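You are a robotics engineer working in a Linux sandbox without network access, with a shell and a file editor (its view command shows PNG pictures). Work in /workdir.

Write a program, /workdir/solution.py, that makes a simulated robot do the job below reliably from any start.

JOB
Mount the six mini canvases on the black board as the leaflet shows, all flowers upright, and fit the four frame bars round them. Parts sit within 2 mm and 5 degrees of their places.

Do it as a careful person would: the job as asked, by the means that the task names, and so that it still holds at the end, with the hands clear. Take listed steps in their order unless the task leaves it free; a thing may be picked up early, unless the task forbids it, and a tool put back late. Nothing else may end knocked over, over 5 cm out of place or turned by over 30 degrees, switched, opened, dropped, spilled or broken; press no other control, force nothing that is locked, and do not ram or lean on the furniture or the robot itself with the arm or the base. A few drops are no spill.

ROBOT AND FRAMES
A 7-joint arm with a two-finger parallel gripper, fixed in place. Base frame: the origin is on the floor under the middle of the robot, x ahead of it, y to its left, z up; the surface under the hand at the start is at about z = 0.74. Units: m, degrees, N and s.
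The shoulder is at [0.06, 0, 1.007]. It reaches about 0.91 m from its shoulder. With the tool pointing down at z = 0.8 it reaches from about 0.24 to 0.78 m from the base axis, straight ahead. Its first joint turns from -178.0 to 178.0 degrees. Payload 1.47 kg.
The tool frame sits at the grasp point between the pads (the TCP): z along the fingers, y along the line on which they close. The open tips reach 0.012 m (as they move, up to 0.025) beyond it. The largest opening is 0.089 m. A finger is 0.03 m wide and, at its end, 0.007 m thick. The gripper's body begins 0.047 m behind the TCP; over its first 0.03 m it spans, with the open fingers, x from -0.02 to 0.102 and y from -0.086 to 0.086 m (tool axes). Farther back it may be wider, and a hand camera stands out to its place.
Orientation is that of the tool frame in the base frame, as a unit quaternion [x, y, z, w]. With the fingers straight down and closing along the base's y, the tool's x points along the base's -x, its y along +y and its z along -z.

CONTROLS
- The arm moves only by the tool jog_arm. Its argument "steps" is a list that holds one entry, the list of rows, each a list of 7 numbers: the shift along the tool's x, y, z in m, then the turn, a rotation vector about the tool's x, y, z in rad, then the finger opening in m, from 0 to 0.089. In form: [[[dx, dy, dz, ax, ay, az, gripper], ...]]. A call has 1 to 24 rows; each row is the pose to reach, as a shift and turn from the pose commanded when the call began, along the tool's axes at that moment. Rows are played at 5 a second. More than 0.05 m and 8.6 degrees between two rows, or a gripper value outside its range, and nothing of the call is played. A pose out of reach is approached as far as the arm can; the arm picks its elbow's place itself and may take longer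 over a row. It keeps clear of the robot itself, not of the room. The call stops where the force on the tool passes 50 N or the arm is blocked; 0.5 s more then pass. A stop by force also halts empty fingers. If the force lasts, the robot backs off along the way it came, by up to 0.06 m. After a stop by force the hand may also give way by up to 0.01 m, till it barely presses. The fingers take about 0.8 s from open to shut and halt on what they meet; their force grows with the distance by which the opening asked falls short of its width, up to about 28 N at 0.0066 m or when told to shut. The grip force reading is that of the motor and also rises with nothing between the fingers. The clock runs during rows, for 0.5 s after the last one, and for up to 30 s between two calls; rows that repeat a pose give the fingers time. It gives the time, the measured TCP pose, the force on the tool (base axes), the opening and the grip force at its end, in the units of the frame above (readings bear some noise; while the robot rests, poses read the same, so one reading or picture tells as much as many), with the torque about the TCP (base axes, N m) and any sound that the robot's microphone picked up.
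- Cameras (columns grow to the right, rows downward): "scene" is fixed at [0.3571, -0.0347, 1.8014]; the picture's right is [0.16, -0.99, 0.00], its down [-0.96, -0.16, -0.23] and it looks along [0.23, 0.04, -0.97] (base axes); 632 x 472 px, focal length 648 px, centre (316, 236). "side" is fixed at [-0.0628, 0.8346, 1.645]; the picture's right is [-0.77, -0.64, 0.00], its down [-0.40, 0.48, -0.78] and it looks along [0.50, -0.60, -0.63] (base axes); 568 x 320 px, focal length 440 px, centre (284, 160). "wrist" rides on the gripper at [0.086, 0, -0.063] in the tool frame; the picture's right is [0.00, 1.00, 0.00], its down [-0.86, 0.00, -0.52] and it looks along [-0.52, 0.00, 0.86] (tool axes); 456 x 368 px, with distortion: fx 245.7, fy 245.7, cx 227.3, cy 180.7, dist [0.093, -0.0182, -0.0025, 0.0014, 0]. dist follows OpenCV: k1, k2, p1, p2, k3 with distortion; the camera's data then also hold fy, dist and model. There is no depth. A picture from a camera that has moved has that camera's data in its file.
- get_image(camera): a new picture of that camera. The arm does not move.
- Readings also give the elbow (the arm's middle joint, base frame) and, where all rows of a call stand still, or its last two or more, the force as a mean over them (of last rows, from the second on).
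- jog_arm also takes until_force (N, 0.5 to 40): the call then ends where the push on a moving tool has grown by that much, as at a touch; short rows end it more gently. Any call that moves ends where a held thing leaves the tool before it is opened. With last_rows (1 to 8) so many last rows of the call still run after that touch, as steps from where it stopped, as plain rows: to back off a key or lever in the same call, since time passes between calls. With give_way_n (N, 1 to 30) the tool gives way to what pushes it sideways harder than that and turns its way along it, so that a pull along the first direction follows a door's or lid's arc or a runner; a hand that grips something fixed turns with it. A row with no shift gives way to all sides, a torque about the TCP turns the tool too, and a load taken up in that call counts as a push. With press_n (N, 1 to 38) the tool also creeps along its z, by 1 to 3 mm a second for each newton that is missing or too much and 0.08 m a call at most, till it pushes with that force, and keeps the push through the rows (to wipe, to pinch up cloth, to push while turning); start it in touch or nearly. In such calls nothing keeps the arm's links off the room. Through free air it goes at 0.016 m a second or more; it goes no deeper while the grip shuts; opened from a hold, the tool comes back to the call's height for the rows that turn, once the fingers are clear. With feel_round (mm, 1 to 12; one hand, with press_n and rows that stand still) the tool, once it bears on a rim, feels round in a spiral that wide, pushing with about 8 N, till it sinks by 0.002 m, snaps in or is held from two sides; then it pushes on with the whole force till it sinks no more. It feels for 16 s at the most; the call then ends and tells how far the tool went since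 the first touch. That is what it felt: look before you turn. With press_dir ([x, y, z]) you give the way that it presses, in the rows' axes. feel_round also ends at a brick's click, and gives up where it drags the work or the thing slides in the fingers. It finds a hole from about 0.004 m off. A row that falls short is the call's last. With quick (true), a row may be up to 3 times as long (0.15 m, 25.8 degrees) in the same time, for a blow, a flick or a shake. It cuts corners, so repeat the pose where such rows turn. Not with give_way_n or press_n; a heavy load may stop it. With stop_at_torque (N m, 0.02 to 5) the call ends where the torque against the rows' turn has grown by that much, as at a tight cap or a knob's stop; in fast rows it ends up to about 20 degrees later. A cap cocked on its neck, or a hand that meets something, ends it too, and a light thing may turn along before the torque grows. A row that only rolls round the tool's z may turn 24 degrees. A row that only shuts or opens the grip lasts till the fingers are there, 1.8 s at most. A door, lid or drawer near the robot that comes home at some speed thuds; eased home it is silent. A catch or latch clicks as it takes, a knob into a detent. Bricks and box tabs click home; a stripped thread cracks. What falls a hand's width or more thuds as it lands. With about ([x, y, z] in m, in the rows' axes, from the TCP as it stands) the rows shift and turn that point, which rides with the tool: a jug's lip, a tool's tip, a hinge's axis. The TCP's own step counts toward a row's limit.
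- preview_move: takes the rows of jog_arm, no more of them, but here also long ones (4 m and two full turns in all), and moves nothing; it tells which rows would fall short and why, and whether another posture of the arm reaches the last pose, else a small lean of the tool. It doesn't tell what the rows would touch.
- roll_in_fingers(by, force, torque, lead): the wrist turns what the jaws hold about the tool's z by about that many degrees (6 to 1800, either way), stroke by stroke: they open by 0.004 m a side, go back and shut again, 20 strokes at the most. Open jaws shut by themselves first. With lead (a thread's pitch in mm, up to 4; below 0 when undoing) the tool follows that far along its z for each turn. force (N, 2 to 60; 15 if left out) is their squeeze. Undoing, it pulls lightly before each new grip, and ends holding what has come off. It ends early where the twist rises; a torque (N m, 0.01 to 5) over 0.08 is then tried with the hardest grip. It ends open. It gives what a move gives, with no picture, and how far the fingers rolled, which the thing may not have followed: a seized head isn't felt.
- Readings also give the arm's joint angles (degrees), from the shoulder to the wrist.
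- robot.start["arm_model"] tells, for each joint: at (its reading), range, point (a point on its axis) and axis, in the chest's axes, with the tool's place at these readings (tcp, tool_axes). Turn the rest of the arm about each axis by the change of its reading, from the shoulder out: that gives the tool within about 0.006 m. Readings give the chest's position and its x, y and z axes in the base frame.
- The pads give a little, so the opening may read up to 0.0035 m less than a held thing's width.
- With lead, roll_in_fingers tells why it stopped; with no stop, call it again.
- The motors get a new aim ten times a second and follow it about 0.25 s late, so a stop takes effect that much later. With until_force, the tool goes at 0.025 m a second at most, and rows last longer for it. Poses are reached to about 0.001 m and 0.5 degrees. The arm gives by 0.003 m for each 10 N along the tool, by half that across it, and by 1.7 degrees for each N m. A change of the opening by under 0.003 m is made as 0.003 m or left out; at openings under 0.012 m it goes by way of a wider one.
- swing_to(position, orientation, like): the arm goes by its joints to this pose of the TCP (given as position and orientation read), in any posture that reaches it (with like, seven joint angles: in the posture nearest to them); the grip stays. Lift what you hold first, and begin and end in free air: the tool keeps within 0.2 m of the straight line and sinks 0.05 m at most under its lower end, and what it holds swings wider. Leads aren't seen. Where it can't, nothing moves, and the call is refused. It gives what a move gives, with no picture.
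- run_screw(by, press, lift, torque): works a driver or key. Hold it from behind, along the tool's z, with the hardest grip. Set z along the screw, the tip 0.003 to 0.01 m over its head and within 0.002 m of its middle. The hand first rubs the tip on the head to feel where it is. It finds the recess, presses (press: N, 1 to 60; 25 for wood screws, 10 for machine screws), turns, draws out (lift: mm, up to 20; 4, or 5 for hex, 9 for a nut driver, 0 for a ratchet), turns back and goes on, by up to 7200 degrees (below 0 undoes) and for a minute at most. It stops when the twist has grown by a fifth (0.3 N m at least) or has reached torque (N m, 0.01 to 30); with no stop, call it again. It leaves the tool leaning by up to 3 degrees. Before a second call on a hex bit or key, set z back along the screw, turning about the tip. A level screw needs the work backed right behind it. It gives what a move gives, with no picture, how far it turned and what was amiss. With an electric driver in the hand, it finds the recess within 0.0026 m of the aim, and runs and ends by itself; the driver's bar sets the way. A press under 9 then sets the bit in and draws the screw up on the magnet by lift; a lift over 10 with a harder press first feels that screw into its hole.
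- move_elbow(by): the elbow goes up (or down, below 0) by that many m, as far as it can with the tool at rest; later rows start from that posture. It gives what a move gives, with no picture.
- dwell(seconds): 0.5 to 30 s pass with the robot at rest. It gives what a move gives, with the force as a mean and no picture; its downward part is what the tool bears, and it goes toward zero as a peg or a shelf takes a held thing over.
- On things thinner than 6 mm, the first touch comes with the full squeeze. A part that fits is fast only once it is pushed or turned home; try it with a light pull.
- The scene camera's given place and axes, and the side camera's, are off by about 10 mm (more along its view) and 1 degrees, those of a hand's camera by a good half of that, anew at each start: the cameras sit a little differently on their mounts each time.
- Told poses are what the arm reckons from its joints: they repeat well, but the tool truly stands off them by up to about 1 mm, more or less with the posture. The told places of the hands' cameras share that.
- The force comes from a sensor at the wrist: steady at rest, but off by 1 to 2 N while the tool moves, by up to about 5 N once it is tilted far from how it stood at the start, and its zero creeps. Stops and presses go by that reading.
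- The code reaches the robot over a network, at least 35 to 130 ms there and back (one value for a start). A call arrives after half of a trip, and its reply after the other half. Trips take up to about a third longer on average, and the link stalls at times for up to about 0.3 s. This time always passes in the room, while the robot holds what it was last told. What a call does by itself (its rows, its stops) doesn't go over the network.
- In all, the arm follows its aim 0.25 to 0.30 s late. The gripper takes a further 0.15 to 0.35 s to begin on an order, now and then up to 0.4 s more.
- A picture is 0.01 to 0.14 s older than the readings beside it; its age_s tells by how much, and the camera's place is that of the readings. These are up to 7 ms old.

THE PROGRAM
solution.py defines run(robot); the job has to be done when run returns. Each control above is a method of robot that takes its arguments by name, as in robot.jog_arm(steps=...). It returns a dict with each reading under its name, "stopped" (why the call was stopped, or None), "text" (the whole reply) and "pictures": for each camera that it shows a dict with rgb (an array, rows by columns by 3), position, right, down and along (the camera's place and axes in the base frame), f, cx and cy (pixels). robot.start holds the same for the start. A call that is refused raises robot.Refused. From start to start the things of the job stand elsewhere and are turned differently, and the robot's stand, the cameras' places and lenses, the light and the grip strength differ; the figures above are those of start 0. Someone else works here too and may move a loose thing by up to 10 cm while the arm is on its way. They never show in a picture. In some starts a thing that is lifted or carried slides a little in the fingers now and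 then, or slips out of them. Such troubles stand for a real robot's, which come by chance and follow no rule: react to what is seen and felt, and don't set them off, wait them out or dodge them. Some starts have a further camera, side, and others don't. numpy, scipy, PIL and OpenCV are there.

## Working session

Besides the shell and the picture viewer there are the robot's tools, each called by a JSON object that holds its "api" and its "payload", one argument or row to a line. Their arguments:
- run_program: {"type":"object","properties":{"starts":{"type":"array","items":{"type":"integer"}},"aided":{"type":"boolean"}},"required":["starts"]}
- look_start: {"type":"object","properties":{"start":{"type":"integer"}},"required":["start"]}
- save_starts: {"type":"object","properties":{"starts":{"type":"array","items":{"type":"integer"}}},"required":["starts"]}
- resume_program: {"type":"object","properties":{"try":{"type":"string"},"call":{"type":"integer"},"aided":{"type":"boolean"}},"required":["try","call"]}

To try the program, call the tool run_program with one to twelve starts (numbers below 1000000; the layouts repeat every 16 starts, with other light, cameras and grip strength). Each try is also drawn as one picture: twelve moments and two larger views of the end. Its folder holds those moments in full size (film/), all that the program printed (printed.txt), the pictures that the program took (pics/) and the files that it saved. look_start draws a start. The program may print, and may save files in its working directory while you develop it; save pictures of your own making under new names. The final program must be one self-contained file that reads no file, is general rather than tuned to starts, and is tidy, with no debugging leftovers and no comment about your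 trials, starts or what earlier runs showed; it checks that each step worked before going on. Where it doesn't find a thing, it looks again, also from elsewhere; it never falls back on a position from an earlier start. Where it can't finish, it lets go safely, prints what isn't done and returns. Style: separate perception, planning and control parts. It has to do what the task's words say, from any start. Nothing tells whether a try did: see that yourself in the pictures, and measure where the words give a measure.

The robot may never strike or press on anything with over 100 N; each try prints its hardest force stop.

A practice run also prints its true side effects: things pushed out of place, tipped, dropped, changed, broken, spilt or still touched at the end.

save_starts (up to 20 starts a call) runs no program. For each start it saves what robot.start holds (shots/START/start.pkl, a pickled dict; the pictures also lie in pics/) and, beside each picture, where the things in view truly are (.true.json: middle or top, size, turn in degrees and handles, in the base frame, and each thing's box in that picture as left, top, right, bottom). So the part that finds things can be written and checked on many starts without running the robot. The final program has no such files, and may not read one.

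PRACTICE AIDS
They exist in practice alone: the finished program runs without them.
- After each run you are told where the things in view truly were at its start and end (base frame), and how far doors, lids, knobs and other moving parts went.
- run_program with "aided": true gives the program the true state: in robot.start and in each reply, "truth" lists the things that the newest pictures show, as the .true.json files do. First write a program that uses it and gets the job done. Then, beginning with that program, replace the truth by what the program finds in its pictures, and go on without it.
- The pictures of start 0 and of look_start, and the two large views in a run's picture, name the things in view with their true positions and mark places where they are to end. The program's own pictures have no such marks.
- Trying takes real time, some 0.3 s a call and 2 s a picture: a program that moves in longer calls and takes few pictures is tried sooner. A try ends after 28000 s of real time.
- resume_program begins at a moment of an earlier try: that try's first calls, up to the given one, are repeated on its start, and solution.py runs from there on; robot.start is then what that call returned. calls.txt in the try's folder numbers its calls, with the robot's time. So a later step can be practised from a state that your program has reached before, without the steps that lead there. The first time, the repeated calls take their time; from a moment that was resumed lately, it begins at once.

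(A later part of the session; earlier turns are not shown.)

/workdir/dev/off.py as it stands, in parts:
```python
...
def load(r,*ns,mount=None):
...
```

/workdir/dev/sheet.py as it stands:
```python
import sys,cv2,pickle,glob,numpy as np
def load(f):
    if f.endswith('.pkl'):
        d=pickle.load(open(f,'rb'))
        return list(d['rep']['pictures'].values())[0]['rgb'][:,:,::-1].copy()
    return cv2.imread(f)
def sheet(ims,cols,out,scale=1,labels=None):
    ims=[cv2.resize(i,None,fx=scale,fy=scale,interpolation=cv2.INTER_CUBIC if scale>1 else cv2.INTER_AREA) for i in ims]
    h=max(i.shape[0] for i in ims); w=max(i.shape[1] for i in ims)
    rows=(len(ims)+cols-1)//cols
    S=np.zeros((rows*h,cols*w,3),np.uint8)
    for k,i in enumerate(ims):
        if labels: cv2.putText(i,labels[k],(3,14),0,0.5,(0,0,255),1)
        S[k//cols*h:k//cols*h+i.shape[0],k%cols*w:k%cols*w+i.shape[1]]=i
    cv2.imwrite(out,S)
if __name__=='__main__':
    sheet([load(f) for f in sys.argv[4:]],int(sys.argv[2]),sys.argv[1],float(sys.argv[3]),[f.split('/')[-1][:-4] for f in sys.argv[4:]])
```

```bash
cd /workdir; cat src/60_job.py; cat dev/hook.py dev/lg.sh dev/build.py dev/off.py
```

```text
# ======================================================================================
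# The job
# ======================================================================================

FACING_OUT = (0, -10, 0, 110, 0, 30, 0)
SURVEY_RADIUS, SURVEY_DISTANCE = 0.60, 0.33
SURVEY_BEARINGS = (-33, -22, -11, 0, 11, 22, 33)
CALIBRATION_VIEWS = ((0, 36), (-80, 24), (-60, -8), (0, -10), (60, -8), (80, 24))
NUDGES = ((0, 0), (0, 0), (0, 1.2), (0, -1.2), (1.2, 0), (-1.2, 0))
MOST_SETBACKS = 9


class Job:
    def __init__(self, robot):
        self.arm = Arm(robot)
        self.scene = Scene()
        chest = pose(np.array(robot.start['chest axes']).T, robot.start['chest position'])
        self.planner = Planner(carry(chest, robot.start['arm_model']['point'][1]), self.scene)
        self.held = None
        self.in_tool = None
        self.overview = []

    # Moving and looking

    def travel(self, goal, opening=None):
        """Takes the hand and its load to a pose in free air."""
        arm = self.arm
        load = self.held and Load(self.held.shape, self.in_tool)
        way = self.planner.route(arm.tool, arm.joints[6], goal, arm.opening if opening is None else opening, load)
        try:
            arm.move(*way, goal, opening=opening)
        finally:
            self.note_load()

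    def note_load(self):
        if self.held:
            self.held.pose = self.arm.tool @ self.in_tool

    def take_views(self, target, distance, asides=((0, 0, 0),), **options):
        pictures = []
        for aside in asides:
            view = self.planner.view(np.array(target), distance, self.arm.camera.mount, aside, **options)
            if view is not None:
                self.travel(view, None if self.held else WIDE_OPEN)
                pictures.append(self.arm.look())
        return pictures

    def take_overview(self, radius=SURVEY_RADIUS):
        bearings = sorted(SURVEY_BEARINGS, reverse=bearing(self.arm.tool[:3, 3]) > 0)
        self.overview = [picture for angle in bearings for picture in self.take_views(
            carry(turn('z', angle), (radius, 0, self.scene.table)), SURVEY_DISTANCE)]
        return self.overview

    def prepare(self):
        """Turns the hand's camera outwards, finds the leaflet and the board, and calibrates the camera."""
        arm, scene = self.arm, self.scene
        arm.swing(shift(0.5, 0, scene.table + 0.27) @ down(0, 38), FACING_OUT)
        pictures = [arm.look()]
        scene.leaflet = find_leaflet(pictures, scene.table)
        for attempt in range(5):
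            board = find_board(pictures, BARE_BOARD, scene.table, FREE).pose
            if board is not None and self.calibrate(board):
                return
            pictures = self.take_overview(SURVEY_RADIUS - 0.1 * (attempt % 2))
        raise Trouble('the board was not found')

    def calibrate(self, board):
        scene, camera = self.scene, self.arm.camera
        pictures, sightings = [], []
        for yaw, pitch in CALIBRATION_VIEWS:
            for picture in self.take_views(board[:3, 3], 0.24, yaw=yaw, pitch=pitch):
                seen = find_board([picture], BARE_BOARD, scene.table, FREE, like=heading(board)).pose
                if seen is not None:
                    board = seen
                    pictures.append(picture)
                    sightings.append(invert(picture.eye) @ seen)
        if len(pictures) < 4:
            return False
        mount, board, agrees = calibrate(pictures, sightings)
        if agrees:
            camera.mount, camera.mount_doubt = mount, 0.003
            scene.board = board @ turn('z', 180 * (board[0, 1] < 0))
            scene.table = board[2, 3] - SLAB[2]
        return agrees

    def survey(self, radius=SURVEY_RADIUS):
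        """Looks over the whole work place."""
        scene = self.scene
        pictures = self.take_overview(radius)
        leaflet = find_leaflet(pictures, scene.table)
        scene.leaflet = scene.leaflet if leaflet is None else leaflet
        scene.locate_board(pictures)
        scene.update(pictures)

    def find_board_again(self):
        """Looks at the board from above, and from farther off if it isn't where it was."""
        middle = self.scene.board[:3, 3]
        for distance, aside in ((0.28, (0, 0, 0)), (0.36, (0, 0.08, 0)), (0.36, (-0.08, -0.08, 0))):
            pictures = self.take_views(middle, distance, [aside])
            self.note_load()
            if pictures and self.scene.locate_board(pictures):
                return pictures
        raise Trouble('the board is not to be seen')

    def inspect(self, kind):
        """Finds a loose part of a kind and measures it from close by; gives it and the pictures."""
        scene = self.scene
        for attempt in range(6):
            if not scene.loose(kind):
                self.survey(SURVEY_RADIUS - 0.15 * (attempt % 2))
            doubtful = [bar for bar in scene.loose() if is_bar(kind) and is_bar(bar.kind)]
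            if scene.loose(kind):
                part = min(scene.loose(kind), key=self.planner.urgency)
            elif doubtful:
                part = doubtful[attempt % len(doubtful)]
            else:
                continue
            part, pictures = self.examine(part)
            if part and part.kind == kind:
                return part, pictures
        raise Trouble(f'the {part_name(kind)} was not found')

    def examine(self, part):
        """Looks at a part from two sides, or four if in doubt; gives what lies there now, and the pictures."""
        aim, pictures = level(part.pose), []
        for axis, reach in ((1, 0.07 if part.is_upright else 0.12), (0, 0.07)):
            aside = aim[:3, axis] * reach
            aside *= 1 if aside @ (self.arm.tool - aim)[:3, 3] > 0 else -1
            pictures += self.take_views(aim[:3, 3], 0.24 if is_bar(part.kind) else 0.19, [aside, -aside])
            if not pictures:
                raise Trouble(f'the {part_name(part.kind)} is out of reach')
            self.scene.update(pictures, part)
            near = [other for other in self.scene.loose() if apart(other.pose, aim)[0] < 0.03
                    and (other.kind == part.kind or is_bar(other.kind) and is_bar(part.kind))]
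            if not near:
                return None, pictures
            part = min(near, key=lambda other: apart(other.pose, aim)[0])
            if part.support >= SURE and len(pictures) > 1:
                break
        return part, pictures

    # Handling

    def pick(self, part, grasp, pictures):
        self.close_on(part, grasp, pictures)
        self.held, self.in_tool = part, invert(self.arm.tool) @ part.pose
        self.arm.move(shift(z=0.02) @ self.arm.tool, pace=0.01)

    def close_on(self, part, grasp, pictures):
        """Checks from just above that the part is still there, feels its way down and grips it."""
        arm = self.arm
        self.travel(part.raised(HOVER) @ part.pose @ grasp.hold, grasp.opening)
        picture = arm.look()
        solids = self.scene.things(without=part)[0]
        found = fit(part.shape, part.pose, pictures + [picture], RESTING, solids)
        if rate(part.shape, found.pose, [picture], solids).support < 0.5 or apart(found.pose, part.pose)[0] > 0.004:
            raise Trouble(f'the {part_name(part.kind)} is no longer where it was')
        part.pose = found.pose
        target = part.pose @ grasp.hold
        arm.move(part.raised(0.026) @ target)
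        arm.settle(part.raised(0.026) @ target, 0.0005, 0.3)
        if arm.feel(target, 4):
            arm.bear_down(2)
            if apart(arm.tool, target)[0] > 0.004:
                raise Trouble(f'something is in the way of the fingers at the {part_name(part.kind)}')
        else:
            arm.settle(target, 0.0005, 0.3)
        arm.grip(grasp.width - 0.01 if grasp.width > 0.025 else 0.0)
        if abs(arm.opening - grasp.width) > 0.004:
            raise Trouble(f'the fingers did not close on the {part_name(part.kind)}')

    def check_load(self):
        """Measures how the part sits in the fingers; gives the picture."""
        part, picture = self.held, self.arm.look()
        self.note_load()
        found = find_held(part, picture)
        if found.support < 0.5 or not self.arm.holds():
            raise Trouble(f'the {part_name(part.kind)} is not in the fingers as it should be')
        part.pose = found.pose
        if not is_bar(part.kind):
            part.pose = right_way_round(part, [picture], NO_SOLIDS)
        self.in_tool = invert(picture.tool) @ part.pose
        return picture

    def release(self, play=0.0025):
        """Opens the fingers a little and takes them straight up."""
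        self.note_load()
        self.arm.grip(self.arm.opening + 2 * play)
        self.held = None
        self.arm.move(shift(z=0.025) @ self.arm.tool, pace=0.008)

    def align(self, seat, height):
        """Brings the held part over its seat, by pictures that show both; gives the tool's pose for seating it."""
        scene = self.scene
        for _ in range(5):
            goal = scene.board @ seat @ invert(self.in_tool)
            if not self.planner.can_seat(goal, self.arm.opening, self.held):
                raise Trouble(f'the {part_name(self.held.kind)} cannot be put in its place as it is held')
            if apart(self.arm.tool, shift(z=height) @ goal)[0] > 0.03:
                self.travel(shift(z=max(height, 0.03)) @ goal)
            else:
                self.arm.move(shift(z=height) @ goal, shift(z=height) @ goal, pace=0.01)
            if not scene.track_board([self.check_load()]):
                self.find_board_again()
                continue
            goal = scene.board @ seat @ invert(self.in_tool)
            if np.all(np.array(apart(self.arm.tool, shift(z=height) @ goal)) < (0.003, 2.0)):
                return goal
        raise Trouble(f'the {part_name(self.held.kind)} did not come to rest over its place')

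    def insert(self, seat):
        """Lowers the held part onto its block or dowels; where it meets their top, it tries close by."""
        arm, part = self.arm, self.held
        self.align(seat, 0.032)
        for nudge in NUDGES:
            goal = self.align(seat, 0.014)
            goal = shift(*self.scene.board[:3, :2] @ nudge / 1000) @ goal
            arm.settle(shift(z=0.013) @ goal)
            if arm.feel(goal, 5, pace=0.002):
                arm.bear_down(4)
            if arm.tool[2, 3] < goal[2, 3] + 0.003 and arm.holds():
                break
            arm.move(shift(z=goal[2, 3] + 0.014 - arm.tool[2, 3]) @ arm.tool, pace=0.005)
        else:
            raise Trouble(f'the {part_name(part.kind)} does not go home')
        self.release()
        arm.move(shift(z=0.035) @ arm.tool, shift(z=0.035) @ arm.tool, opening=WIDE_OPEN)
        pictures = [arm.look()]
        part.pose = self.scene.board @ seat
        self.scene.track_board(pictures)
        if not self.scene.confirm(part, pictures):
            raise Trouble(f'the {part_name(part.kind)} does not seem to sit in its place')

    def set_down(self, place):
        goal = place @ invert(self.in_tool)
        self.travel(shift(z=0.03) @ goal)
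        if self.arm.feel(shift(z=-0.02) @ goal, 3):
            self.arm.bear_down(2)
        self.release(0.004)

    # The steps

    def mount(self, kind):
        """Takes one step towards having a part of a kind in its place."""
        scene = self.scene
        part, pictures = self.inspect(kind)
        part.seat = scene.seat_under(part)
        if part.seat is not None:
            return
        if not part.is_upright:
            self.topple(part, pictures)
            return
        seats = scene.free_seats(kind)
        grasp, index = self.planner.transfer(part, [scene.board @ seat for seat in seats])
        if grasp is None:
            self.make_room(part, pictures, [scene.board @ seat for seat in seats])
        else:
            self.pick(part, grasp, pictures)
            self.insert(seats[index])

    def make_room(self, part, pictures, places=()):
        """Removes what keeps a part from being taken to one of the places."""
        scene, planner = self.scene, self.planner
        if places and not any(planner.is_within_reach(part.kind, place) for place in places):
            self.pull_board()
            return
        blockers = min((planner.in_the_way(part, place, 0.015) for place in places), key=len, default=[])
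        neighbours = sorted((other for other in scene.loose() if other is not part and other.distance(part) < 0.02),
                            key=part.distance)
        self.take_overview(SURVEY_RADIUS - 0.15)
        for other in blockers + [part] + neighbours:
            if other in scene.parts and planner.transfer(other, planner.free_places(other, self.overview))[0]:
                other, pictures = self.examine(other)
                if other:
                    self.park(other, pictures)
                return
        raise Trouble(f'the {part_name(part.kind)} cannot be taken as it lies')

    def park(self, part, pictures):
        places = self.planner.free_places(part, self.overview)
        grasp, index = self.planner.transfer(part, places)
        if grasp is None:
            raise Trouble(f'the {part_name(part.kind)} cannot be moved aside')
        self.pick(part, grasp, pictures)
        self.set_down(places[index])

    def pull_board(self):
        """Slides the board a little nearer, holding it by a mounted canvas."""
        scene, arm = self.scene, self.arm
        pictures = self.find_board_again()
        slide = self.planner.board_pull()
        handles = [part for part in scene.fitted() if slide is not None and not is_bar(part.kind)]
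        for part in sorted(handles, key=lambda canvas: apart(canvas.pose, scene.board)[0]):
            grasp, _ = self.planner.transfer(part, [part.pose])
            if grasp:
                self.close_on(part, grasp, pictures)
                arm.move(slide @ arm.tool, slide @ arm.tool, pace=0.003)
                self.release()
                scene.move_board(slide @ scene.board)
                self.find_board_again()
                return
        raise Trouble('a place on the board is out of reach')

    def topple(self, part, pictures):
        """Tips a bar over by a quarter turn: it is leant on one edge, and the upper finger draws it on."""
        scene, arm = self.scene, self.arm
        plan = self.planner.topple(part, find_mat_edges(self.take_overview(), scene.table))
        if plan is None:
            self.make_room(part, pictures)
            return
        grasp, leaning, way = plan
        self.pick(part, grasp, pictures)
        goal = leaning @ invert(self.in_tool)
        self.travel(shift(z=0.02) @ goal)
        arm.settle(shift(z=0.01) @ goal, 0.0005, 0.3)
        arm.feel(shift(z=-0.006) @ goal, 3, pace=0.002)
        arm.bear_down(3)
        arm.grip(arm.opening + 0.003)
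        self.held = None
        arm.move(shift(*0.035 * way) @ arm.tool, pace=0.003)
        arm.move(shift(z=0.04) @ arm.tool, pace=0.01)
        part.pose = shift(*0.012 * way) @ leaning
        part.pose = level(part.pose @ part.rest()[0]) @ invert(part.rest()[0])

    def next_kind(self):
        for step in STEPS:
            for kind in step:
                if self.scene.free_seats(kind):
                    return kind
        return None

    def check_result(self):
        """Measures every part on the board once more; says whether all of them sit in their places."""
        scene = self.scene
        self.find_board_again()
        pictures = self.take_views(scene.board[:3, 3], 0.26, [(0, 0.07, 0), (-0.06, 0, 0), (0, -0.07, 0)])
        return scene.track_board(pictures) and all([scene.confirm(part, pictures) for part in scene.fitted()])

    def free_hand(self):
        """Puts down whatever the hand holds and takes it up, clear of the work."""
        arm = self.arm
        self.note_load()
        if self.held and arm.holds():
            arm.follow([shift(z=0.02) @ arm.tool], pace=0.01)
            self.set_down(self.planner.free_place(self.held, self.overview, invert(self.in_tool)))
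        elif self.held:
            self.held.pose = shift(z=self.scene.table + 0.015 - self.held.pose[2, 3]) @ self.held.pose
            self.held = None
        elif arm.holds():
            arm.grip(arm.opening + 0.005)
        arm.follow([shift(z=max(self.scene.table + 0.11 - arm.tool[2, 3], 0.0)) @ arm.tool], pace=0.02)

    def assemble(self):
        setbacks = collections.Counter()
        self.prepare()
        self.survey()
        while True:
            kind = self.next_kind()
            turn_key = (kind, len(self.scene.fitted()))
            self.planner.variety = 1.5 * setbacks[turn_key]
            setbacks[turn_key] += 1
            if setbacks[turn_key] > MOST_SETBACKS:
                raise Trouble('too many attempts')
            try:
                if kind is not None:
                    self.mount(kind)
                elif self.check_result():
                    return
            except Trouble as trouble:
                print(f'Trying again: {trouble}.')
                self.free_hand()


def run(robot):
    job = Job(robot)
    try:
        job.assemble()
        print('Done: the six canvases and the four frame bars sit in their places.')
    except (Trouble, robot.Refused) as trouble:
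        missing = [part_name(kind) for kind in SEATS for _ in job.scene.free_seats(kind)]
        print(f'Stopped: {trouble}. Not done: {", ".join(missing) or "the last check"}.')
        job.free_hand()
# ---- dev hooks
import pickle,time,traceback
np.set_printoptions(precision=2,suppress=True,linewidth=200)
DBG=dict(n=0,truth={},tag='',calls=0,job=None)
def _log(*a): open('log.txt','a').write(' '.join(str(x) for x in a)+'\n')
_read=Arm.read
def read(s,rep):
    _read(s,rep); s.last=rep; DBG['calls']+=1
    if rep.get('stopped'): _log('   stop',DBG['calls']-1,rep['stopped'][:90],s.tool[:3,3]*1000,s.force)
Arm.read=read
def look(s):
    rep=s.robot.get_image(camera='wrist'); shot=rep['pictures']['wrist']; DBG['n']+=1; DBG['calls']+=1
    s.camera=s.camera or Camera(shot,s.tool); j=DBG['job']
    state=None if j is None else dict(board=j.scene.board,table=j.scene.table,leaflet=j.scene.leaflet,parts=[(p.kind,p.pose,None if p.seat is None else [x is p.seat for x in SEATS[p.kind]].index(True),p is j.held) for p in j.scene.parts],in_tool=j.in_tool)
    pickle.dump(dict(shot=shot,tool=s.tool,opening=s.opening,truth=rep.get('truth'),mount=s.camera.mount,balance=s.camera.balance,state=state,call=DBG['calls']-1,joints=s.joints),open(f'p{DBG["n"]:03d}_{DBG["tag"]}.pkl','wb'))
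    if rep.get('truth'): DBG['truth']=rep['truth']
    return Picture(shot,s.camera,s.tool,s.opening)
Arm.look=look
def terr(T,name,sym=360):
    c=[t for t in DBG['truth'] if t['name'].startswith(name) and 'yaw' in t and 'board' not in t['name'][-5:] or t['name']=='backing board'==name]
    c=[t for t in c if 'yaw' in t and 'towel' not in t['name']]
    if not c: return ''
    t=min(c,key=lambda t:np.linalg.norm(T[:3,3]-t['centre']))
    return np.r_[(T[:3,3]-t['centre'])*1000,(heading(T)-t['yaw']+sym/2)%sym-sym/2,lean(T)-t['tilt']].round(1)
def ps(T): return 'None' if T is None else '(%.1f %.1f %.1f y%.1f t%.1f)'%(*T[:3,3]*1000,heading(T),lean(T))
def wrapm(cls,name,after=None,tag=True):
    f=getattr(cls,name)
    def g(s,*a,**k):
        old=DBG['tag']; t0=time.process_time()
        if tag: DBG['tag']=name; _log(name,'call',DBG['calls']-1,'pic',DBG['n']+1,*[x.kind if isinstance(x,Part) else x for x in a if isinstance(x,(str,Part,float))])
        try: r=f(s,*a,**k)
        except Trouble as e:
            if tag: _log('  TROUBLE',name,e)
            raise
        finally: DBG['tag']=old
        if after: after(s,r,*a,**k)
        return r
    setattr(cls,name,g)
def sp(p): return f'{p.kind}{ps(p.pose)} s{p.support:.2f} {terr(p.pose,p.kind)}'
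_init=Job.__init__
def init(s,robot): _init(s,robot); DBG['job']=s
Job.__init__=init
wrapm(Job,'calibrate',lambda s,r,*a:_log('  ->',r,ps(s.scene.board),terr(s.scene.board,'backing board',180) if r else '',s.arm.camera.mount[:3,3]*1000,'leaflet',ps(s.scene.leaflet)))
wrapm(Job,'survey',lambda s,r,*a:_log('  ->',ps(s.scene.board),'leaflet',ps(s.scene.leaflet),*['\n    '+sp(p) for p in s.scene.loose()]))
wrapm(Job,'inspect',lambda s,r,*a:_log('  ->',sp(r[0])))
wrapm(Job,'pick',lambda s,r,p,g,*a:_log('  ->',sp(p),'open %.1f w %.1f pitch %.0f cost %.1f'%(g.opening*1e3,s.arm.opening*1e3,180-lean(s.arm.tool),g.cost),'j',s.arm.joints.round()))
for n in ('examine','insert','find_board_again','check_result','free_hand','set_down','align'): wrapm(Job,n)
for n in ('pull_board','turn_over','park','topple'):
    if hasattr(Job,n): wrapm(Job,n)
wrapm(Job,'release',lambda s,r,*a:_log('  -> tool',ps(s.arm.tool)))
_fh=find_held
def find_held(part,pic):
    r=_fh(part,pic); d=untwist(invert(part.pose)@r.pose); _log('   held sup %.2f'%r.support,d[:3]*1e3,np.degrees(d[3:]),terr(r.pose,part.kind)); return r
_tr=track
def track(shape,start,pictures,sigma,solids,steps):
    r=_tr(shape,start,pictures,sigma,solids,steps)
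    if sigma is ON_TABLE: d=untwist(invert(DBG['job'].scene.board)@r.pose); _log('   board sup %.2f'%r.support,d[:3]*1e3,np.degrees(d[3:]))
    return r
def aft(s,r,p,*a):
    d=min((untwist(invert(s.board@x)@p.pose) for x in SEATS[p.kind]),key=lambda d:np.linalg.norm(d[:3])); _log('   confirm',p.kind,r,d[:3]*1e3,np.degrees(d[3:]),terr(p.pose,p.kind))
wrapm(Scene,'confirm',aft,False)
_run=run
def run(robot):
    t0=time.process_time()
    try: _run(robot)
    except Exception: _log(traceback.format_exc()); raise
    print('pics',DBG['n'],'cpu %.0f'%(time.process_time()-t0))
#!/bin/bash
# lg.sh RUNPREFIX from to : compact log
grep -v -e '^align' -e '^release' -e '-> tool' -e '^free_hand' -e 'TROUBLE align' -e 'TROUBLE examine' /workdir/runs/$1*/log.txt | sed -e 's/stopped in row \([0-9]*\): the force on the tool changed.*pos \[/F r\1 [/' -e 's/stopped in row \([0-9]*\): the held thing left.*\(on\|one\) \[/LEFT r\1 [/' -e 's/  */ /g' | cut -c1-${W:-150} | awk -v a=${2:-0} -v b=${3:-99999} '{for(i=1;i<NF;i++) if($i=="pic") p=$(i+1)} p>=a && p<=b'
import glob,sys,os
root=os.path.dirname(os.path.dirname(os.path.abspath(__file__)))
s=''.join(open(f).read() for f in sorted(glob.glob(root+'/src/*.py')))
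open(root+'/dev/prog.py','w').write(s)
if len(sys.argv)>1:
    for f in sys.argv[1:]:
        if f!='final': s+='\n\n'+open(f).read()
    open(root+'/solution.py','w').write(s.rstrip()+'\n')
from prog import *
import pickle,glob,time,sys
from sheet import sheet
np.set_printoptions(precision=2,suppress=True,linewidth=170)
def rundir(r): return glob.glob(f'/workdir/runs/{int(r):03d}_*')[0] if str(r).isdigit() else glob.glob(f'/workdir/runs/{r}*')[0]
def load(r,*ns,mount=None):
    out=[]; cam=None; R=rundir(r); fs=sorted(glob.glob(R+'/p*.pkl'))
    last=pickle.load(open(fs[-1],'rb'))
    for n in ns:
        d=pickle.load(open(glob.glob(f'{R}/p{n:03d}_*.pkl')[0],'rb'))
        if cam is None:
            cam=Camera(d['shot'],d['tool']); cam.mount=last['mount'] if mount is None else d['mount']; cam.balance=d['balance']; cam.mount_doubt=.003
        p=Picture(d['shot'],cam,d['tool'],d['opening']); p.truth=d['truth']; p.d=d; p.n=n; out.append(p)
    return out
def scene_of(p):
    st=p.d['state']; sc=Scene(); sc.board,sc.table,sc.leaflet=st['board'],st['table'],st['leaflet']; sc.held=None
    for kind,T,seat,held in st['parts']:
        q=Part(kind,T); q.seat=None if seat is None else SEATS[kind][seat]; sc.parts.append(q)
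        if held: sc.held=q; q.pose=p.tool@st['in_tool']
    return sc
def overlay(p,items,sc=2,solids=NO_SOLIDS):
    im=cv2.resize(np.clip(p.rgb[:,:,::-1]*255,0,255).astype(np.uint8),None,fx=sc,fy=sc,interpolation=cv2.INTER_CUBIC)
    for it in items:
        shape,T=it[:2]; so=it[2] if len(it)>2 else solids
        m=match_edges(p,shape,T,so,2.0); e=edge_errors(p.camera,invert(p.eye)@T,m)
        for px,t,er in zip(m[0].pixels,m[2],e):
            ok=t*ramp(abs(er),1.8,.7)>.5
            cv2.polylines(im,[((px+.5)*sc*16-8).astype(np.int32)],False,(0,255,0) if ok else (0,0,255),1,cv2.LINE_AA,4)
    cv2.putText(im,str(p.n),(3,14),0,.5,(0,0,255),1)
    return im
def items_of(sc): return [(q.shape,q.pose,sc.things(without=q)[0]) for q in sc.loose()]+([] if sc.board is None else [(sc.board_shape(),sc.board,sc.loose_solids())])
def terr(T,name,truth,sym=360):
    c=[t for t in truth or [] if t['name'].startswith(name) and 'yaw' in t and 'towel' not in t['name']]
    if not c: return None
    t=min(c,key=lambda t:np.linalg.norm(T[:3,3]-t['centre']))
    return np.r_[(T[:3,3]-t['centre'])*1000,(heading(T)-t['yaw']+sym/2)%sym-sym/2,lean(T)-t['tilt']].round(1)
def ps(T): return 'None' if T is None else '(%.1f %.1f %.1f y%.1f t%.1f)'%(*T[:3,3]*1000,heading(T),lean(T))
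if __name__=='__main__':
    # off.py RUN cols scale o|n pics...
    r,cols,scale,ov=sys.argv[1],int(sys.argv[2]),float(sys.argv[3]),sys.argv[4]
    P=load(r,*map(int,sys.argv[5:]))
    sheet([overlay(p,items_of(scene_of(p)) if ov=='o' else [],scale) for p in P],cols,'/workdir/view/a.png')
```

```bash
cd /workdir; ls runs; dev/lg.sh 012_start10 80 130 | head -120
```

```text
002_start9
003_start0
004_start9
005_start9
006_start16
006_start17
006_start18
006_start19
006_start20
006_start21
006_start22
006_start23
007_start1
008_start9
009_start9
010_start9
011_start1
012_start1
012_start10
012_start9
set_down call 328 pic 83
 stop 331 stopped in row 12: the force on the tool changed by as much as was asked; the commanded po [412.4 -0.5 784.4] [-0.1 -0.2 -0.6]
inspect call 335 pic 83 short
examine call 335 pic 83 short
 -> short(397.4 -0.2 754.2 y179.8 t0.1) s0.99 [-0.6 0.8 -0.8 -0.2 0.1]
pick call 339 pic 85 short
 -> short(397.3 -0.3 754.1 y179.9 t0.2) s0.99 [-0.7 0.7 -0.9 -0.1 0.2] open 32.0 w 16.0 pitch 8 cost 0.5 j [ 19. -7. -20. 160. -6. 19. 4.]
insert call 353 pic 86
 held sup 0.97 [ 0.07 -0.75 -0.58] [-0. -1.1 -0.03] [-0. 0.9 -1.4 -0.1 1. ]
 board sup 0.84 [-0.12 -0.16 -0.38] [ 0.04 -0.04 -0.08]
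 held sup 0.98 [-1.09 -0.03 -1.86] [-0.06 7.64 -0.02] [ 0.4 0.4 -2.3 -0.5 -0.4]
 board sup 0.81 [-0.16 0.42 0.3 ] [-0.06 0.07 -0.13]
 held sup 1.00 [-0.71 -0.02 -1.11] [ 0.1 7.97 -0.12] [-0.1 0.7 -2.1 -0.3 -0. ]
 board sup 0.79 [ 0.04 -0.53 -0.04] [ 0.08 -0.07 0.16]
 held sup 1.00 [-0.38 -0.01 0.08] [-0.09 7.51 -0.04] [ 0. 0.6 -0.7 -0.4 -0.2]
 board sup 0.72 [0.09 0.89 0.17] [ 0.06 0.12 -0.43]
 held sup 1.00 [0.74 0.13 2.65] [-0.11 8.25 0.34] [ 0. 1.5 -0.5 -0.4 -0.3]
 board sup 0.72 [ 0.19 -0.71 -0.17] [-0.03 -0.1 0.28]
 held sup 0.65 [ 0.4 -0.73 -3.94] [ 0.15 12.14 -0.35] [ 1.1 0.2 -8.2 -0.9 4.1]
 board sup 0.75 [-0.02 -0.36 0.07] [ 0.11 -0.03 0.09]
 TROUBLE insert the short frame bar did not come to rest over its place
set_down call 367 pic 92
 stop 370 stopped in row 10: the force on the tool changed by as much as was asked; the commanded po [432.4 -0.6 773.5] [-0.4 0.2 -0.3]
inspect call 374 pic 92 short
examine call 374 pic 92 short
 -> short(401.3 -5.5 754.1 y-175.6 t0.1) s0.99 [-0.7 0.5 -0.9 -0.6 0.1]
pick call 378 pic 94 short
 -> short(401.3 -5.5 754.1 y-175.7 t0.0) s0.99 [-0.7 0.5 -0.9 -0.7 0. ] open 32.0 w 16.0 pitch 0 cost 0.0 j [ -1. -2. 1. 151. -0. 31. -5.]
insert call 389 pic 95
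 held sup 1.00 [ 0.12 0.31 -0.95] [0.05 0.05 0.2 ] [-0. 0.7 -2.2 -0.2 0.4]
 board sup 0.74 [-0.14 0.08 -0.44] [-0.23 0.02 0.25]
 held sup 0.91 [ 0.07 0.03 -0.32] [ 0.08 -0.03 0.01] [-0.4 0.7 -2.3 0.2 0.3]
 board sup 0.79 [0.04 0.36 0.54] [-0.03 0.09 -0.33]
 board sup 0.80 [-0.07 -0.27 -0.47] [-0.07 -0.16 0.33]
 confirm short True [ 0.74 -0.26 -1.55] [-0.24 -0.46 -0.42] [ 0.3 1.1 -3.2 -0.5 0.7]
inspect call 403 pic 98 short
examine call 403 pic 98 short
 -> short(656.7 -338.6 759.4 y-1.2 t0.2) s0.99 [-0.3 0.4 -1.6 -0.2 0.2]
pull_board call 407 pic 100
find_board_again call 407 pic 100
 board sup 0.95 [-0.21 -0.57 2.06] [ 0.19 -0.09 -0.12]
find_board_again call 422 pic 102
 board sup 0.96 [-4.68 0.45 -0.2 ] [-0.06 0.08 1.37]
inspect call 425 pic 103 short
examine call 425 pic 103 short
 -> short(656.8 -338.8 760.0 y-1.3 t0.2) s0.99 [-0.2 0.2 -1. -0.3 0.2]
pick call 429 pic 105 short
 -> short(656.7 -338.8 760.0 y-1.3 t0.2) s0.99 [-0.3 0.2 -1. -0.3 0.2] open 32.0 w 16.0 pitch 8 cost 0.5 j [-35. 52. 8. 69. -3. 53. -28.]
insert call 443 pic 106
 held sup 1.00 [-0.25 0.33 -0.21] [ 0.03 0.96 -0.25] [ 0.1 1.4 -1.5 -0. 1.1]
 board sup 0.70 [-0.08 -0.3 -1.13] [0.01 0.04 0.23]
 held sup 1.00 [0.04 0.15 0.06] [ 0.01 0.06 -0.1 ] [-0.3 1.1 -0.8 -0.2 -0.7]
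 board sup 0.66 [-0.12 0.16 0.11] [ 0. 0. -0.16]
 stop 453 F r6 [766.9 -3.2 802. ] [ 0. 0. -0.4]
 board sup 0.73 [-0.68 0.28 -0.3 ] [-0.02 -0.01 -0.01]
 confirm short False [ 2.07 -0.76 -0.46] [-0.57 1.33 0.11] [-0.2 -1. -1.7 -0.7 1.5]
 TROUBLE insert the short frame bar does not seem to sit in its place
inspect call 459 pic 109 short
examine call 459 pic 109 short
 -> short(765.1 12.9 767.1 y-85.7 t2.0) s1.00 [-0.9 0.9 -1.9 -0.7 2. ]
check_result call 464 pic 111
find_board_again call 464 pic 111
 board sup 0.91 [ 0.57 -0.28 2.14] [0.04 0.11 0.05]
 board sup 0.85 [ 0.06 0.05 -0.04] [-0.11 0.11 -0.07]
 confirm blue True [ 0.2 0.08 -0.47] [ 0.69 0.59 -0.03] [-0.2 1. 0.1 0.2 0.9]
 confirm teal True [ 0.11 -0.13 -0.49] [ 0.58 -0.9 -0.2 ] [-0.9 0.4 -0.2 -0. 0.8]
 confirm green True [-0.17 0.17 -0.37] [ 0.63 -0.67 -0.06] [-0.4 1.3 -0.2 0.1 0.7]
 confirm pink True [ 0.02 0.94 -0.66] [-0.44 0.85 -0.15] [-0.2 -0.1 0.1 0. 1.2]
 confirm orange True [ 0.39 0.29 -0.46] [-0.32 -0.26 -0.73] [-0.5 0.7 0.1 -0.5 0.5]
 confirm yellow True [-0.36 0.59 0.08] [-0.06 -1.14 0.01] [0.5 0.7 0.4 0.2 1. ]
 confirm long True [ 1.3 -0.28 -0.66] [-1.06 -0.11 -0.09] [-2.1 1.6 0. 0.1 1.2]
 confirm long True [-0.84 -0.79 -0.89] [-1.47 0.16 -0.17] [-0.9 0. 0.3 0. 1.3]
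 confirm short False [ 0.8 0.53 -2.64] [ 0.77 -0.86 -0.47] [-1.2 1.8 -2.1 -0.3 1.2]
 confirm short False [-1.23 -4.64 4.9 ] [-8.84 2.2 1.07] [-5. 2.1 6.2 0.1 9. ]
inspect call 472 pic 115 short
examine call 472 pic 115 short
 -> short(545.4 -9.0 768.1 y94.2 t0.6) s0.96 [ 0.4 -5. -0.9 0.2 0.6]
pick call 476 pic 117 short
 -> short(545.5 -12.4 767.9 y94.1 t0.3) s0.96 [ 0.5 -8.4 -1.1 0.1 0.3] open 22.0 w 16.0 pitch 1 cost 4.0 j [ -5. 16. 6. 125. -2. 39. -92.]
insert call 483 pic 118
 held sup 0.94 [8.05 0.3 1.77] [-0.02 2.19 -0.26] [-0.1 -0.9 0.9 -0.3 1.3]
 board sup 0.89 [ 0.26 0.22 -0.39] [ 0.08 -0.17 0.11]
 held sup 0.93 [ 0.05 -0.12 -0.46] [ 0.05 -0.1 0.07] [-0.2 -1.3 0.6 -0.5 -1.7]
 board sup 0.87 [-0.49 0.65 -0.55] [ 0.06 0.04 -0.05]
 held sup 0.93 [ 1.53 -0.21 -2.68] [-0.02 -7.65 0.38] [ 0.4 0.9 -2.2 -0.1 0.1]
 board sup 0.87 [-0.12 -0.55 0.2 ] [0.02 0.07 0.28]
 held sup 0.95 [0.36 0.17 0.7 ] [-0.18 -7.57 -0.07] [-0.5 -0.1 -1.5 -0.7 -0.3]
 board sup 0.76 [-0.26 1.13 -0.92] [ 0.06 -0.08 -0.41]
 held sup 0.96 [ 0.3 0.14 -0.94] [-0.19 -7.97 -0.11] [ 0. -0.5 -1.5 0.1 -0.3]
 board sup 0.83 [ 0.49 -0.75 1.01] [-0.04 0.01 0.1 ]
 held sup 0.95 [-0.12 -0.15 0.68] [-0.01 -8.01 -0.09] [ 0.7 0.2 -1.1 0. -0.3]
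 board sup 0.83 [-0.19 -0.21 0.24] [-0.02 -0.05 -0.02]
 held sup 0.98 [-0.5 0.13 1.94] [-0.1 -8.53 -0.3 ] [ 0.1 0.2 -1.6 -0.2 0. ]
 board sup 0.81 [-0.6 1.75 -0.65] [ 0.07 0.06 -0.37]
 TROUBLE insert the short frame bar did not come to rest over its place
set_down call 498 pic 125
 stop 501 stopped in row 12: the force on the tool changed by as much as was asked; the commanded po [424.3 0.4 769.2] [-0.4 0. 1. ]
inspect call 505 pic 125 short
examine call 505 pic 125 short
 -> short(765.1 13.5 767.7 y-85.8 t2.8) s0.97 [-0.9 1.5 -1.3 0.2 2.8]
pick call 509 pic 127 short
 -> short(765.3 13.3 767.7 y-85.8 t2.2) s0.97 [-0.7 1.3 -1.3 0.2 2.2] open 20.0 w 16.0 pitch 24 cost 13.8 j [ 16. 68. -27. 42. 1. 75. 90.]
insert call 519 pic 128
 held sup 1.00 [ 0.03 -0.09 0.04] [ 0.04 0.65 -0.09] [ 0.3 0.6 -0.7 -0.4 -0.2]
 board sup 0.95 [ 0.56 -2.16 0.35] [-0.07 0.01 0.75]
 held sup 1.00 [-0.2 0.27 0.06] [ 0.09 1.47 -0.21] [-0.5 1.1 -5.9 -0.4 -3.9]
 board sup 0.95 [-0.05 0.39 -0.54] [ 0.02 -0.04 -0.24]
 held sup 0.99 [-0.32 0.15 0.08] [ 0.05 1. -0.12] [-0.5 1.3 -7.4 -0.1 -4.9]
 board sup 0.96 [ 0.01 -0.03 0.2 ] [-0.03 -0.01 0.09]
 stop 531 F r5 [542.9 30.3 808.8] [-0.1 0.7 1.7]
 held sup 0.98 [-0.33 0.2 0.13] [ 0.06 1.04 -0.16] [ 0.1 0.6 -9.2 -0.7 -6.1]
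 board sup 0.97 [-0.07 -0.08 0.15] [ 0.01 -0.01 -0.13]
 stop 540 F r6 [543.3 29.9 808.3] [0.1 1. 1.8]
 held sup 0.98 [-0.29 0.06 0.18] [ 0.02 0.76 -0.05] [ -0.6 0.8 -10.6 -0.9 -7.1]
 board sup 0.98 [0.82 0.21 0.38] [ 0.03 -0.02 -0.25]
 stop 549 F r6 [541.8 29.1 808.2] [0.1 0.3 1.1]
 held sup 0.98 [-0.05 -0.01 0.25] [ 0.01 0.63 -0.03] [ -0.1 1. -10.2 0. -6.5]
 board sup 0.98 [-0.39 -0.7 -0.04] [-0. -0. 0.2]
 board sup 0.96 [-0.25 0.17 0.2 ] [-0.03 0.11 -0.06]
 confirm short False [ 0.08 0.23 -2.9 ] [ 0.45 -0.13 0.25] [ 0.4 1.1 -2.5 -0.6 0.4]
```

```bash
cd /workdir; ls; ls shots | head -20; python3 - <<'E'
import json,glob
for s in range(16):
    f=glob.glob(f'shots/{s}/pics/*scene*.true.json')
    if not f: continue
    t=json.load(open(f[0]))
    t=t if isinstance(t,list) else t.get('things',t)
    if s==0: print([ (x['name'],[k for k in x if k not in('name',)]) for x in t][:3])
    print(s,[(x['centre'],x['yaw']) for x in t if x['name']=='backing board'])
E
```

```text
dev
pics
runs
shots
solution.py
src
start0
view
0
1
10
11
12
13
14
15
2
3
4
5
6
7
8
9
[('backing board', ['centre', 'size', 'yaw', 'tilt', 'foot_top_z', 'box']), ('blue mini canvas', ['centre', 'size', 'yaw', 'tilt', 'foot_top_z', 'box']), ('teal mini canvas', ['centre', 'size', 'yaw', 'tilt', 'foot_top_z', 'box'])]
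0 [([0.604, 0.009, 0.753], -176.0)]
1 [([0.578, -0.009, 0.753], -170.0)]
2 [([0.619, -0.007, 0.753], -91.0)]
3 [([0.513, -0.045, 0.753], 17.0)]
4 [([0.526, 0.022, 0.753], -1.0)]
5 [([0.608, 0.002, 0.753], -92.0)]
6 [([0.678, -0.053, 0.753], -91.0)]
7 [([0.658, 0.004, 0.753], 86.0)]
8 [([0.59, -0.035, 0.753], -96.0)]
9 [([0.54, 0.071, 0.753], -13.0)]
10 [([0.68, 0.004, 0.753], -177.0)]
11 [([0.615, -0.04, 0.753], -90.0)]
12 [([0.642, -0.051, 0.753], -96.0)]
13 [([0.624, 0.013, 0.753], -86.0)]
14 [([0.582, 0.101, 0.753], 168.0)]
15 [([0.575, 0.002, 0.753], 15.0)]
```

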